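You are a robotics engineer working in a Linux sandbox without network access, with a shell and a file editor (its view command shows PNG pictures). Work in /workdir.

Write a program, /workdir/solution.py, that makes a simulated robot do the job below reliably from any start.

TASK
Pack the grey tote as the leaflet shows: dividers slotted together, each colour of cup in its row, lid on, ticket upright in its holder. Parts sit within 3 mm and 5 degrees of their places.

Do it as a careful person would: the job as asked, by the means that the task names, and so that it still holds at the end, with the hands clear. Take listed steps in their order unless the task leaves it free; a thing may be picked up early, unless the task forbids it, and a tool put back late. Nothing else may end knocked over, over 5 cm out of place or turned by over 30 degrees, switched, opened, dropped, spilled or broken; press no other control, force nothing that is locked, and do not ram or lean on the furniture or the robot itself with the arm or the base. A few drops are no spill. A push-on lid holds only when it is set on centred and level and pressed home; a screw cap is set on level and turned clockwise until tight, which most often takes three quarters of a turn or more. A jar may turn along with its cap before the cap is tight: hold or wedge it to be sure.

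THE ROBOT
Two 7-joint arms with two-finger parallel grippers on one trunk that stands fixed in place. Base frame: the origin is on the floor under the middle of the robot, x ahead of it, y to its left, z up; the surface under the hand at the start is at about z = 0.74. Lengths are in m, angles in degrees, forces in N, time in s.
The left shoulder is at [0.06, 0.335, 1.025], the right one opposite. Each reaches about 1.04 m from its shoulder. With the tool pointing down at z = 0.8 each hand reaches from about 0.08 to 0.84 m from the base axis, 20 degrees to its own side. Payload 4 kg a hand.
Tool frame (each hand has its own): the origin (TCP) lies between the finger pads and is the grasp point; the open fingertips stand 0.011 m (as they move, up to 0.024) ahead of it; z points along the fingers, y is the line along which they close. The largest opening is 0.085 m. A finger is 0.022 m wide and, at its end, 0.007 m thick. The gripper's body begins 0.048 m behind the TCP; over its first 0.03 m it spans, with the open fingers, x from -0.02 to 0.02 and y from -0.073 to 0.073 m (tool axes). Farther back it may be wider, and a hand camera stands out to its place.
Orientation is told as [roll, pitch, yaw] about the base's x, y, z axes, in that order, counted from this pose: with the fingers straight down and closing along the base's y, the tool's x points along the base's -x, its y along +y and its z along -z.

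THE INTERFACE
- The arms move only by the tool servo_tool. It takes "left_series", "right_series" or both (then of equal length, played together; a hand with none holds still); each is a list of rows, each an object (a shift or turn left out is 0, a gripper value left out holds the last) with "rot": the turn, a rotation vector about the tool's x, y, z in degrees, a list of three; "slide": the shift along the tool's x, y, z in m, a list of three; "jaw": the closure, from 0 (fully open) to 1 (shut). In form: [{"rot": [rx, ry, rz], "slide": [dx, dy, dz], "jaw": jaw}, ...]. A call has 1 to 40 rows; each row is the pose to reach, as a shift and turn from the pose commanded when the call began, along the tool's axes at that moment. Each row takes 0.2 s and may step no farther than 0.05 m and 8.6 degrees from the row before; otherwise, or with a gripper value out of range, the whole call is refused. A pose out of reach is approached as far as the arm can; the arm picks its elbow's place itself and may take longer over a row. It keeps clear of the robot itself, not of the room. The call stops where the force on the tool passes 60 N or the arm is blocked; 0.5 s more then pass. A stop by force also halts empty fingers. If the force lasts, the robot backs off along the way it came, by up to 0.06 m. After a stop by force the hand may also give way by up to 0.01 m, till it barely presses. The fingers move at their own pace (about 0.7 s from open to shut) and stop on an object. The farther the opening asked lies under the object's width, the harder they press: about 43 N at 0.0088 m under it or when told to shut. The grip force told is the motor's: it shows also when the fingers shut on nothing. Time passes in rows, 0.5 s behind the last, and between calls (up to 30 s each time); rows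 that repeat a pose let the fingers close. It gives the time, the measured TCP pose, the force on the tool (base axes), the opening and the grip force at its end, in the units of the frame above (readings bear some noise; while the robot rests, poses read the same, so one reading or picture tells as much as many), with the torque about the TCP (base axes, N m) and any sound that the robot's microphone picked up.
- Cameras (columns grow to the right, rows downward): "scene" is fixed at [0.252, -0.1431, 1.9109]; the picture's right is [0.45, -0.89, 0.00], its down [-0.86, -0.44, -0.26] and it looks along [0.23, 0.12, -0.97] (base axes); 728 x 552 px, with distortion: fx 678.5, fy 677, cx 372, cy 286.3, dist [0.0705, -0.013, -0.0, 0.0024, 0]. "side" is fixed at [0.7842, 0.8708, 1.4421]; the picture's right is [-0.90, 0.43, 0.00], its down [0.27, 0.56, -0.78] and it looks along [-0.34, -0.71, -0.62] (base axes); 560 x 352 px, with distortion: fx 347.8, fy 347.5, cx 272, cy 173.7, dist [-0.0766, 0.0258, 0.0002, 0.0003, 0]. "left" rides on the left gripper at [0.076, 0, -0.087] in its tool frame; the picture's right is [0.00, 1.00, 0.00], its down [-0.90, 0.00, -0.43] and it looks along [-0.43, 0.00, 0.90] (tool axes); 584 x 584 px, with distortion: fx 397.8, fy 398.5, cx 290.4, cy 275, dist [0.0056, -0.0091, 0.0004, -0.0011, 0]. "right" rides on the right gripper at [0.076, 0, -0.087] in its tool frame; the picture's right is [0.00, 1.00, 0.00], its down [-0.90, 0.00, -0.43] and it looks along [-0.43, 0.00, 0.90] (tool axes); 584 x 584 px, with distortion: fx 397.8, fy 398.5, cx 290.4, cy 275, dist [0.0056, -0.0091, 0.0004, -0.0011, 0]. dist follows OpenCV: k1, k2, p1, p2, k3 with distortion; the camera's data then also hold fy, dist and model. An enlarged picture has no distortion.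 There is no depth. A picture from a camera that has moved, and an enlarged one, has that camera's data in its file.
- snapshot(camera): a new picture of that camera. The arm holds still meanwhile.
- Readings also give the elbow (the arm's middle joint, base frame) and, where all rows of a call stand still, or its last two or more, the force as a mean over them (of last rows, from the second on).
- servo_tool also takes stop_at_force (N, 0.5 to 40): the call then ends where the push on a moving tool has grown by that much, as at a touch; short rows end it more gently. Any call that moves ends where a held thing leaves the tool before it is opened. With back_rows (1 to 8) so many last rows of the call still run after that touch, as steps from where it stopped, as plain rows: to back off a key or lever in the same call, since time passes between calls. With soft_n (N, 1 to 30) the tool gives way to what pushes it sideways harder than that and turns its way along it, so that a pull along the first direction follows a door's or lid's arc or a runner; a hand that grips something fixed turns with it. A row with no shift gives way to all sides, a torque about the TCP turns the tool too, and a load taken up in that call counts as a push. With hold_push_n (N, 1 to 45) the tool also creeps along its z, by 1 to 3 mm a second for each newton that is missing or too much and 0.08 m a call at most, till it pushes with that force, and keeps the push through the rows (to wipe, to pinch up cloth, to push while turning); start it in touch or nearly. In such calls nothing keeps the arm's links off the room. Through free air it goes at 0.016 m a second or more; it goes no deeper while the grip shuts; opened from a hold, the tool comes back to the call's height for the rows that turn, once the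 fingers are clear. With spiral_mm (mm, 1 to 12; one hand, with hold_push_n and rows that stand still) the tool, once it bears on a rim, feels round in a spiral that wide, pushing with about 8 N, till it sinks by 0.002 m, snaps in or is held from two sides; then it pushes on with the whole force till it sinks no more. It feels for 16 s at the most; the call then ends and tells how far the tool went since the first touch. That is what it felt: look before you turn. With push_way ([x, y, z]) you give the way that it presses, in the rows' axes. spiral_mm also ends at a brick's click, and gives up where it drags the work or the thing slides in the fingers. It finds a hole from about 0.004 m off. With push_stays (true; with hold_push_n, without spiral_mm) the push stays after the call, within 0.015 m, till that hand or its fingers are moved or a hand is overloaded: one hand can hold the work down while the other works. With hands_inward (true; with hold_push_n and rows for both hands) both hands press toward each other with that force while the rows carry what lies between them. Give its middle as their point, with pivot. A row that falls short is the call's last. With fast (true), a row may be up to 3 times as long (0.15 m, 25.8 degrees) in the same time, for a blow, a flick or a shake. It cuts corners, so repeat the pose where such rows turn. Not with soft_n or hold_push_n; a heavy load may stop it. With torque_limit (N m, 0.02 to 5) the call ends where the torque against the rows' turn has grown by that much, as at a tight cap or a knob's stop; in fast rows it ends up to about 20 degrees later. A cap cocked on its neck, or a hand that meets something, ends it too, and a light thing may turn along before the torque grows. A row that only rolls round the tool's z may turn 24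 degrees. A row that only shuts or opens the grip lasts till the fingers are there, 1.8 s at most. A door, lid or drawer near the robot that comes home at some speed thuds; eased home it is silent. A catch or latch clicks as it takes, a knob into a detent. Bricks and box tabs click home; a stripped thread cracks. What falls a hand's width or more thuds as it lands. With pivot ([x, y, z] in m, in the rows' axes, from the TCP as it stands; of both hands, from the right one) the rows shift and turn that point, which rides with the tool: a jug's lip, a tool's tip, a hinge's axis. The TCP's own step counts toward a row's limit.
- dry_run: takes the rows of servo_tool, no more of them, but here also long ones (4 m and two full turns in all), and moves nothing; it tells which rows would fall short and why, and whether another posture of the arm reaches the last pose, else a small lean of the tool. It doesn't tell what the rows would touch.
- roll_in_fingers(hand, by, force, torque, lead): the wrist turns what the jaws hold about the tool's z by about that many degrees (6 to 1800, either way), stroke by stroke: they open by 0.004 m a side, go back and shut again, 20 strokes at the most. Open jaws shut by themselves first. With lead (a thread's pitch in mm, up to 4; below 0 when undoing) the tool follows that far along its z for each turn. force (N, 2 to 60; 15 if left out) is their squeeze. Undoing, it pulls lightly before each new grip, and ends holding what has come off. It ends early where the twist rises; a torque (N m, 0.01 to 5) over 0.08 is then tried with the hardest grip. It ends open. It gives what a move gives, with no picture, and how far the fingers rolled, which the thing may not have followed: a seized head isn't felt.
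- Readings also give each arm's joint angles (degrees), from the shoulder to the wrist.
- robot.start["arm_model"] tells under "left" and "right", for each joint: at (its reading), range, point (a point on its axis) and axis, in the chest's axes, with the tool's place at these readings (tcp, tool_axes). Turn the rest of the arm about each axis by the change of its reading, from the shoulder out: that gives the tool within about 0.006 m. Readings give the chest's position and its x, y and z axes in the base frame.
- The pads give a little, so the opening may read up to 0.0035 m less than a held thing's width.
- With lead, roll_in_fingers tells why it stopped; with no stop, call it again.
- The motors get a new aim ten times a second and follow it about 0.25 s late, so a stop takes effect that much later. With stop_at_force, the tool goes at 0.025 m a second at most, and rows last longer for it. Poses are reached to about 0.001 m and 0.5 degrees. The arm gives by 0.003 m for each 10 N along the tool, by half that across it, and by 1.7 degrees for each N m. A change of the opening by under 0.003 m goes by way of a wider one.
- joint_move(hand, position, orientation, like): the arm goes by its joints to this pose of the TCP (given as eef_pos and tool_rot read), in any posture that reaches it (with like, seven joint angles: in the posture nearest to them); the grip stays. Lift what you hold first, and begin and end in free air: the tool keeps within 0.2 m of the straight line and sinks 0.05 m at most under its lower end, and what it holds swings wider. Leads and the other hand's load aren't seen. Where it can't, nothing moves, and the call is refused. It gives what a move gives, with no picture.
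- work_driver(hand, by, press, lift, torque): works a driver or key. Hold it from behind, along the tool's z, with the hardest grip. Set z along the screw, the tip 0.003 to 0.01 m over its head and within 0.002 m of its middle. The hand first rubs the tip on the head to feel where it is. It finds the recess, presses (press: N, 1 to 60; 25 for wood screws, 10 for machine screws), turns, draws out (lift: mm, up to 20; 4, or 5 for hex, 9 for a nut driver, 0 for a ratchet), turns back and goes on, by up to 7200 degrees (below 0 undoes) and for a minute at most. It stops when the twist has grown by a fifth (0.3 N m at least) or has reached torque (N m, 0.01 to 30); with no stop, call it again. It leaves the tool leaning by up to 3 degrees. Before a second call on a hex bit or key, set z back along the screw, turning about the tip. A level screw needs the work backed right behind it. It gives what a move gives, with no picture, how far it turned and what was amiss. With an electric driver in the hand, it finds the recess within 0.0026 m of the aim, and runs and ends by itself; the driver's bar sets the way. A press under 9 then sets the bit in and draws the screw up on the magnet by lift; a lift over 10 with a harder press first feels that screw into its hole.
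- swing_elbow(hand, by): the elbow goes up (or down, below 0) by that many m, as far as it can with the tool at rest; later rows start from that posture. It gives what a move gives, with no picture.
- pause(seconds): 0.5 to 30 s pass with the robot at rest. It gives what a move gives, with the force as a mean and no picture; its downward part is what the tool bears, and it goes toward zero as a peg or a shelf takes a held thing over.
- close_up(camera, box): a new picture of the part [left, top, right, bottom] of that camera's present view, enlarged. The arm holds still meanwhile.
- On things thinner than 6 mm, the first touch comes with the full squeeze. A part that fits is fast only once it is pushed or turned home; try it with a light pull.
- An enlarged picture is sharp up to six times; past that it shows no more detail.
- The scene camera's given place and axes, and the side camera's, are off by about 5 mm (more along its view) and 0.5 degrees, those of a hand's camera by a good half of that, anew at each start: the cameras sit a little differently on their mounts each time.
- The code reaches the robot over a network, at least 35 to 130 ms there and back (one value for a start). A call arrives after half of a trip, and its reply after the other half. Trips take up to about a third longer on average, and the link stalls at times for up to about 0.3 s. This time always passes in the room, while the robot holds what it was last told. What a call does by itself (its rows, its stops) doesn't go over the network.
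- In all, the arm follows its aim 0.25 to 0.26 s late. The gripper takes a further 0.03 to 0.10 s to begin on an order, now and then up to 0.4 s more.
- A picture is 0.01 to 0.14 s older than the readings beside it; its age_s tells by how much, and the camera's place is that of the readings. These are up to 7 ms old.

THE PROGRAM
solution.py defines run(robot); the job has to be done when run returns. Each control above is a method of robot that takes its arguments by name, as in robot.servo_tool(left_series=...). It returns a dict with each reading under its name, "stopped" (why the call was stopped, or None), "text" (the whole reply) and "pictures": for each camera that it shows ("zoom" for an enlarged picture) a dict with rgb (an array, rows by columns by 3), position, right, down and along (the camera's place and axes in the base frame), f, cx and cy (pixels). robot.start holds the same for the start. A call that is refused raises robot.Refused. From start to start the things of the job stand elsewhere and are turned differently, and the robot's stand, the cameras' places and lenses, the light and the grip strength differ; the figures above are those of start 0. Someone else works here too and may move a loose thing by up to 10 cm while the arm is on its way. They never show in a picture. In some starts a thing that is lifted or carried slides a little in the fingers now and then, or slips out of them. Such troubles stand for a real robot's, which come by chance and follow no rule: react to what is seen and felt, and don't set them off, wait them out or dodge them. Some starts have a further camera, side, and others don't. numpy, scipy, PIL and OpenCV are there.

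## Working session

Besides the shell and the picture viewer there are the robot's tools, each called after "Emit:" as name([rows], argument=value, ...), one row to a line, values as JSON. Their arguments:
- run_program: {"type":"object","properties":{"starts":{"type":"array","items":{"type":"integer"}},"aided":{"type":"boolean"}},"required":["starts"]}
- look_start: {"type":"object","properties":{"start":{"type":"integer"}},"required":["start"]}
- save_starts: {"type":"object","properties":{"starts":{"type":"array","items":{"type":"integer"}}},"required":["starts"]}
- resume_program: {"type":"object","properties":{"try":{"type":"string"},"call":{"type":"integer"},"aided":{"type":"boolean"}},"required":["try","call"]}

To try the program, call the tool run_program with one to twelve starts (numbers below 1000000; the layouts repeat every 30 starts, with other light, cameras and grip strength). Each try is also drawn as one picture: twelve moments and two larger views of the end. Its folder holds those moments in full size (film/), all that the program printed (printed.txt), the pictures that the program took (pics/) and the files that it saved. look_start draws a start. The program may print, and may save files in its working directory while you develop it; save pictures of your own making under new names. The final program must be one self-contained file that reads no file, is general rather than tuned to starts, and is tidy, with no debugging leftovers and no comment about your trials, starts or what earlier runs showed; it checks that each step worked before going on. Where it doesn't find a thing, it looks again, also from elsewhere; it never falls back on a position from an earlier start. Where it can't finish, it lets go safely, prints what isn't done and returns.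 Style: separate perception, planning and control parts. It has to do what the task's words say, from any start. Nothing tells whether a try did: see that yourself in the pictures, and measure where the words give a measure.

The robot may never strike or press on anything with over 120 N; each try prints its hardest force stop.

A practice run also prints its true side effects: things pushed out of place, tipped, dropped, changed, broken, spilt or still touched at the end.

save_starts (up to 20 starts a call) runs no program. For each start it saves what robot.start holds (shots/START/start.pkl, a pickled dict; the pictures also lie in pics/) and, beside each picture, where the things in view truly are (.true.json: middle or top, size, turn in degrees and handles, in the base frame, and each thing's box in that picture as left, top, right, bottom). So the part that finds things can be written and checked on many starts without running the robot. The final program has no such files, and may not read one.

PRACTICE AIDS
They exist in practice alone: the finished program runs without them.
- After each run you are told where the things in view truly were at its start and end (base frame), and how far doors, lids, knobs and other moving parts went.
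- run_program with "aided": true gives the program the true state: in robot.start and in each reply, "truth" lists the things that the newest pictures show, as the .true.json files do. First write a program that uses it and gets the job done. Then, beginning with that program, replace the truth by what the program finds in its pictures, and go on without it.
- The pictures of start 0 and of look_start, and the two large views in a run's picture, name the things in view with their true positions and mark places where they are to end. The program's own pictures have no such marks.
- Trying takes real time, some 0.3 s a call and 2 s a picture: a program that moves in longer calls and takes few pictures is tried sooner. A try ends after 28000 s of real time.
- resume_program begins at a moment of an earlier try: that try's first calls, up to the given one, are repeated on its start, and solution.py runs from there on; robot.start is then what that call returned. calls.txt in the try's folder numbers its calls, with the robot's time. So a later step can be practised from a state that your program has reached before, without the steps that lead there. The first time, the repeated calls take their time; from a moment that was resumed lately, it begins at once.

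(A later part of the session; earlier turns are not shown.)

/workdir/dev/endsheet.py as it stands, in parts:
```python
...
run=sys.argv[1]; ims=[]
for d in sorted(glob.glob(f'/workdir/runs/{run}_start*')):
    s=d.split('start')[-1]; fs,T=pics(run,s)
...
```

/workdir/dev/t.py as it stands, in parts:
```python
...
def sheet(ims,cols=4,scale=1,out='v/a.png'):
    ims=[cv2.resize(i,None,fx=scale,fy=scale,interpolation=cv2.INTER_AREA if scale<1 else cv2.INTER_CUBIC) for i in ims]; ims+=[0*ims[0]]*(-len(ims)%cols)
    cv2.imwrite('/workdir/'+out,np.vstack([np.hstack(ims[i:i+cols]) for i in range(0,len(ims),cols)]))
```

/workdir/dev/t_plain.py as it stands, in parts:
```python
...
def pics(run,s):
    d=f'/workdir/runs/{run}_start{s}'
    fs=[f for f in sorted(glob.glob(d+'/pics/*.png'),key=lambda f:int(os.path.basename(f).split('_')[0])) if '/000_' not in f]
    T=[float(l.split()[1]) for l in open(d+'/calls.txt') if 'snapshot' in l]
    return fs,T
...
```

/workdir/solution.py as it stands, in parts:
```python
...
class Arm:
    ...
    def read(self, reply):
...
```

```bash
cd /workdir/dev; sed -n 205,230p ../src/j_job.py; cat > fullsheet.py <<'E'
from t_plain import *
run=sys.argv[1]; ims=[]
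for d in sorted(glob.glob(f'/workdir/runs/{run}_start*')):
    s=d.split('start')[-1]; fs,T=pics(run,s)
    def blue(f):
        h=cv2.cvtColor(cv2.imread(f),cv2.COLOR_BGR2HSV)
        m=((h[...,0]>100)&(h[...,0]<125)&(h[...,1]>120)&(h[...,2]>40)).astype(np.uint8)
        m=cv2.morphologyEx(m,cv2.MORPH_OPEN,np.ones((5,5),np.uint8))
        n,_,st,_=cv2.connectedComponentsWithStats(m)
        return st[1:,4][st[1:,4]>1200].sum()
    c=[f for f in fs[-26:] if blue(f)>7000]
    f=c[-1]; print(s,f.split('/')[-1],len(c))
    im=cv2.imread(f)[:480]; im=np.clip(255*(im/255.)**.7,0,255).astype(np.uint8); cv2.putText(im,s,(5,25),0,.9,(0,255,255),2); ims.append(im)
sheet(ims,4,0.62)
E
python3 fullsheet.py 047
```

```text
            raise Setback(f"the {part.name} is not in its place")
        if part.kind == "lid" and pose.p[2] - TABLE - LID_PLACE.p[2] < NEAR:
            self.scene.move_tote(Pose.flat(*pose.p[:2], TABLE, pose.yaw))
        part.pose = pose

    def survey_cups(self):
        """Measures all packed cups from high over the tote; gives those that it can make out."""
        scene, arm = self.scene, self.mover.arm_at(self.scene.tote.p)
        views = [self.mover.look_at(arm, scene.tote((x, 0, TOTE[2])), 0.27, twists=broadside(scene.tote))
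                 for x in (-0.04, 0.04)]
        self.follow_tote(arm, views[-1])
        scene.move_tote(track_tote(views, scene.tote, False) or scene.tote)
        seen = []
        for cup in [part for part in scene.packed if part.kind == "cup"]:
            if pose := find_packed(cup, views, scene.tote @ cup.place):
                cup.pose = pose
                seen.append(cup)
        return seen


# ------------------------------------------------------------------- packing


class Packer:
    """Does the job's steps; each one checks its own outcome."""

408 643_right.png 4
409 615_right.png 9
410 703_right.png 2
411 670_right.png 6
412 672_right.png 3
413 665_left.png 7
414 618_right.png 4
415 563_right.png 4
416 620_right.png 10
417 611_right.png 8
418 557_right.png 11
419 701_left.png 3
```

View /workdir/v/a.png

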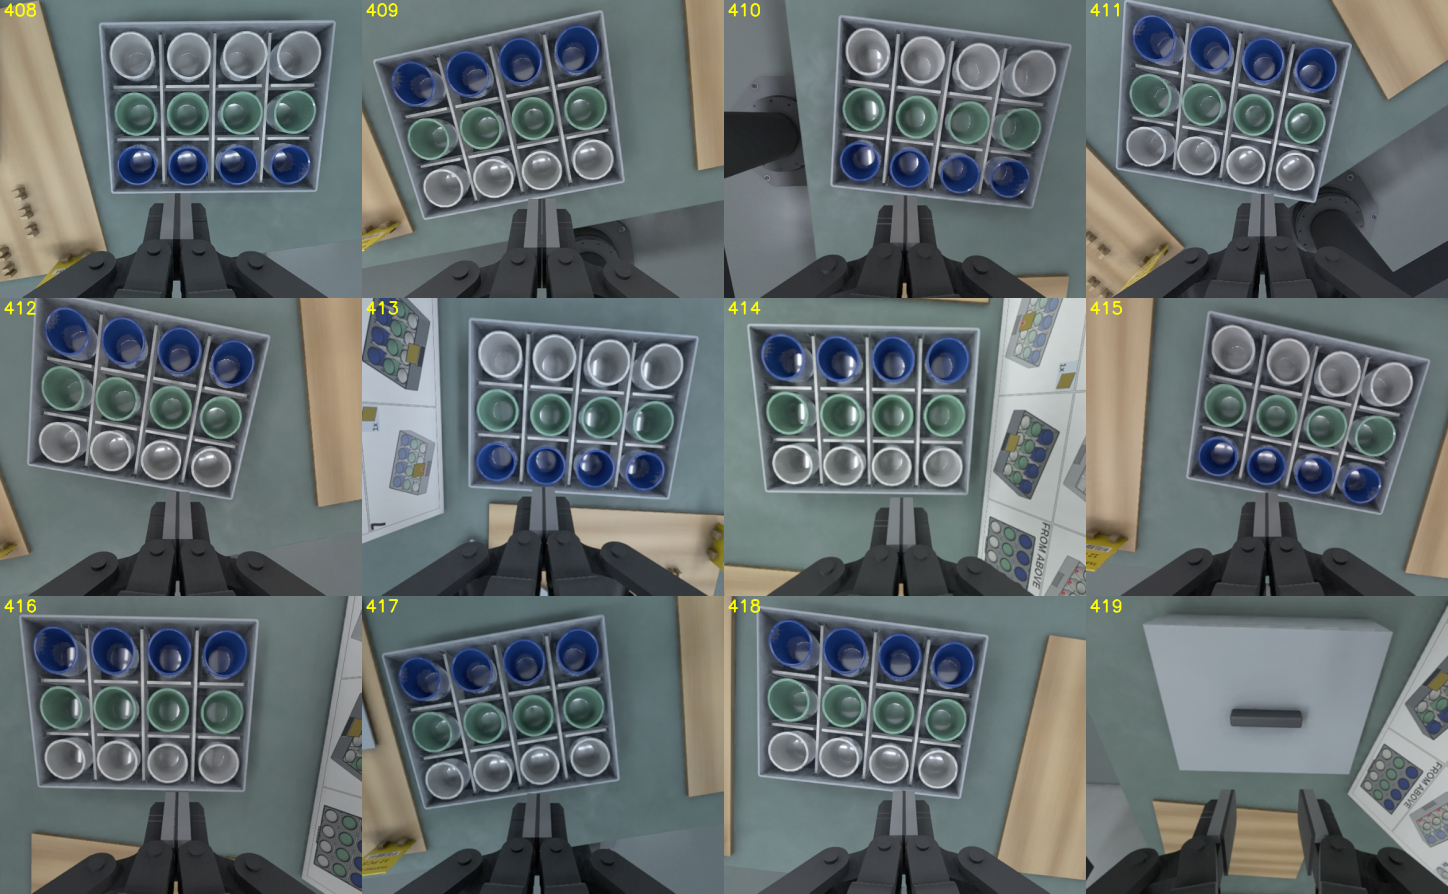

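```bash
cd /workdir; python3 - <<'E'
import glob,cv2,numpy as np
fs=sorted(f for f in glob.glob('runs/047_start419/pics/*.png') if int(f.split('/')[-1][:3])<701)[-4:]
print(fs)
ims=[cv2.resize(np.clip(255*(cv2.imread(f)[:480]/255.)**.7,0,255).astype(np.uint8),None,fx=.6,fy=.6) for f in fs]
cv2.imwrite('v/b419.png',np.hstack(ims))
E
cmp solution.py runs/047_start419/solution.py && echo "file as run"; grep -nE "open\(|pickle|imwrite|imread|truth" solution.py
```

```text
['runs/047_start419/pics/672_right.png', 'runs/047_start419/pics/676_left.png', 'runs/047_start419/pics/678_left.png', 'runs/047_start419/pics/680_left.png']
file as run
```

View /workdir/v/b419.png

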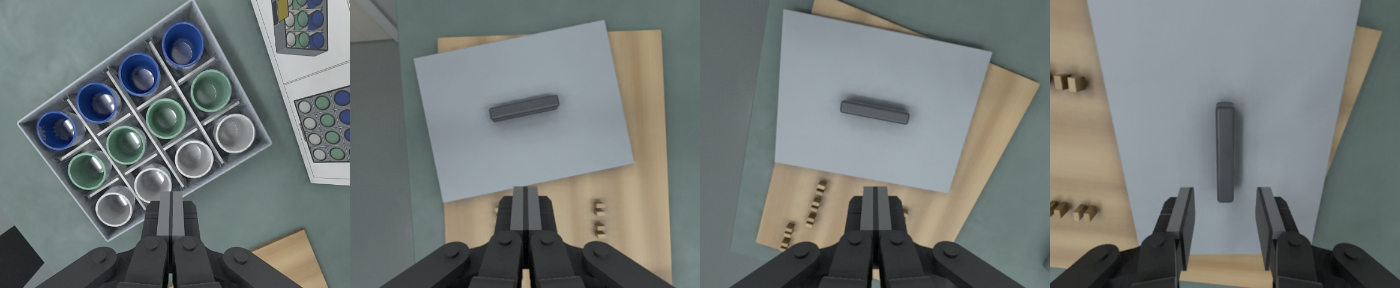

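```bash
cd /workdir; md5sum solution.py runs/046_start396/solution.py runs/047_start419/solution.py; python3 -c "import ast;ast.parse(open('solution.py').read());print('parses')"; for d in runs/046_start* runs/047_start*; do echo "${d##*start}: $(tr '\n' '|' < $d/printed.txt)"; done
```

```text
51fea2dc6da88151ed8bc32fab2344f6  solution.py
51fea2dc6da88151ed8bc32fab2344f6  runs/046_start396/solution.py
51fea2dc6da88151ed8bc32fab2344f6  runs/047_start419/solution.py
parses
396: The tote is packed.|
397: The tote is packed.|
398: a blue cup: the blue cup is no longer where it was|the lid: the lid slipped in the fingers|The tote is packed.|
399: The tote is packed.|
400: The tote is packed.|
401: bringing the tote within reach: the fingers met something on their way to the tote|a blue cup: the blue cup is no longer where it was|The tote is packed.|
402: the ticket: the ticket slipped in the fingers|the ticket: the ticket slipped in the fingers|the ticket: no arm can bring a ticket to its place|the ticket: no arm can bring a ticket to its place|the ticket: no arm can bring a ticket to its place|the ticket: no arm can bring a ticket to its place|the ticket: no arm can bring a ticket to its place|the ticket: no arm can bring a ticket to its place|Not done: the ticket|
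403: The tote is packed.|
404: The tote is packed.|
405: a long divider: the long divider slipped in the fingers|The tote is packed.|
406: a long divider: the long divider slipped in the fingers|The tote is packed.|
407: The tote is packed.|
408: The tote is packed.|
409: a green cup: the fingers missed the green cup|a green cup: the green cup is no longer where it was|The tote is packed.|
410: a green cup: the green cup is no longer where it was|The tote is packed.|
411: a blue cup: no arm can bring a blue cup to its place|a green cup: the green cup does not come to sit in its place|The tote is packed.|
412: a blue cup: the fingers missed the blue cup|a blue cup: the blue cup is no longer where it was|The tote is packed.|
413: The tote is packed.|
414: a short divider: the short divider slipped in the fingers|a white cup: the fingers missed the white cup|a white cup: the white cup is no longer where it was|The tote is packed.|
415: a blue cup: the fingers missed the blue cup|a blue cup: the blue cup is no longer where it was|The tote is packed.|
416: a long divider: the long divider slipped in the fingers|The tote is packed.|
417: a long divider: the long divider slipped in the fingers|The tote is packed.|
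418: The tote is packed.|
419: a blue cup: no arm can bring a blue cup to its place|The tote is packed.|
```

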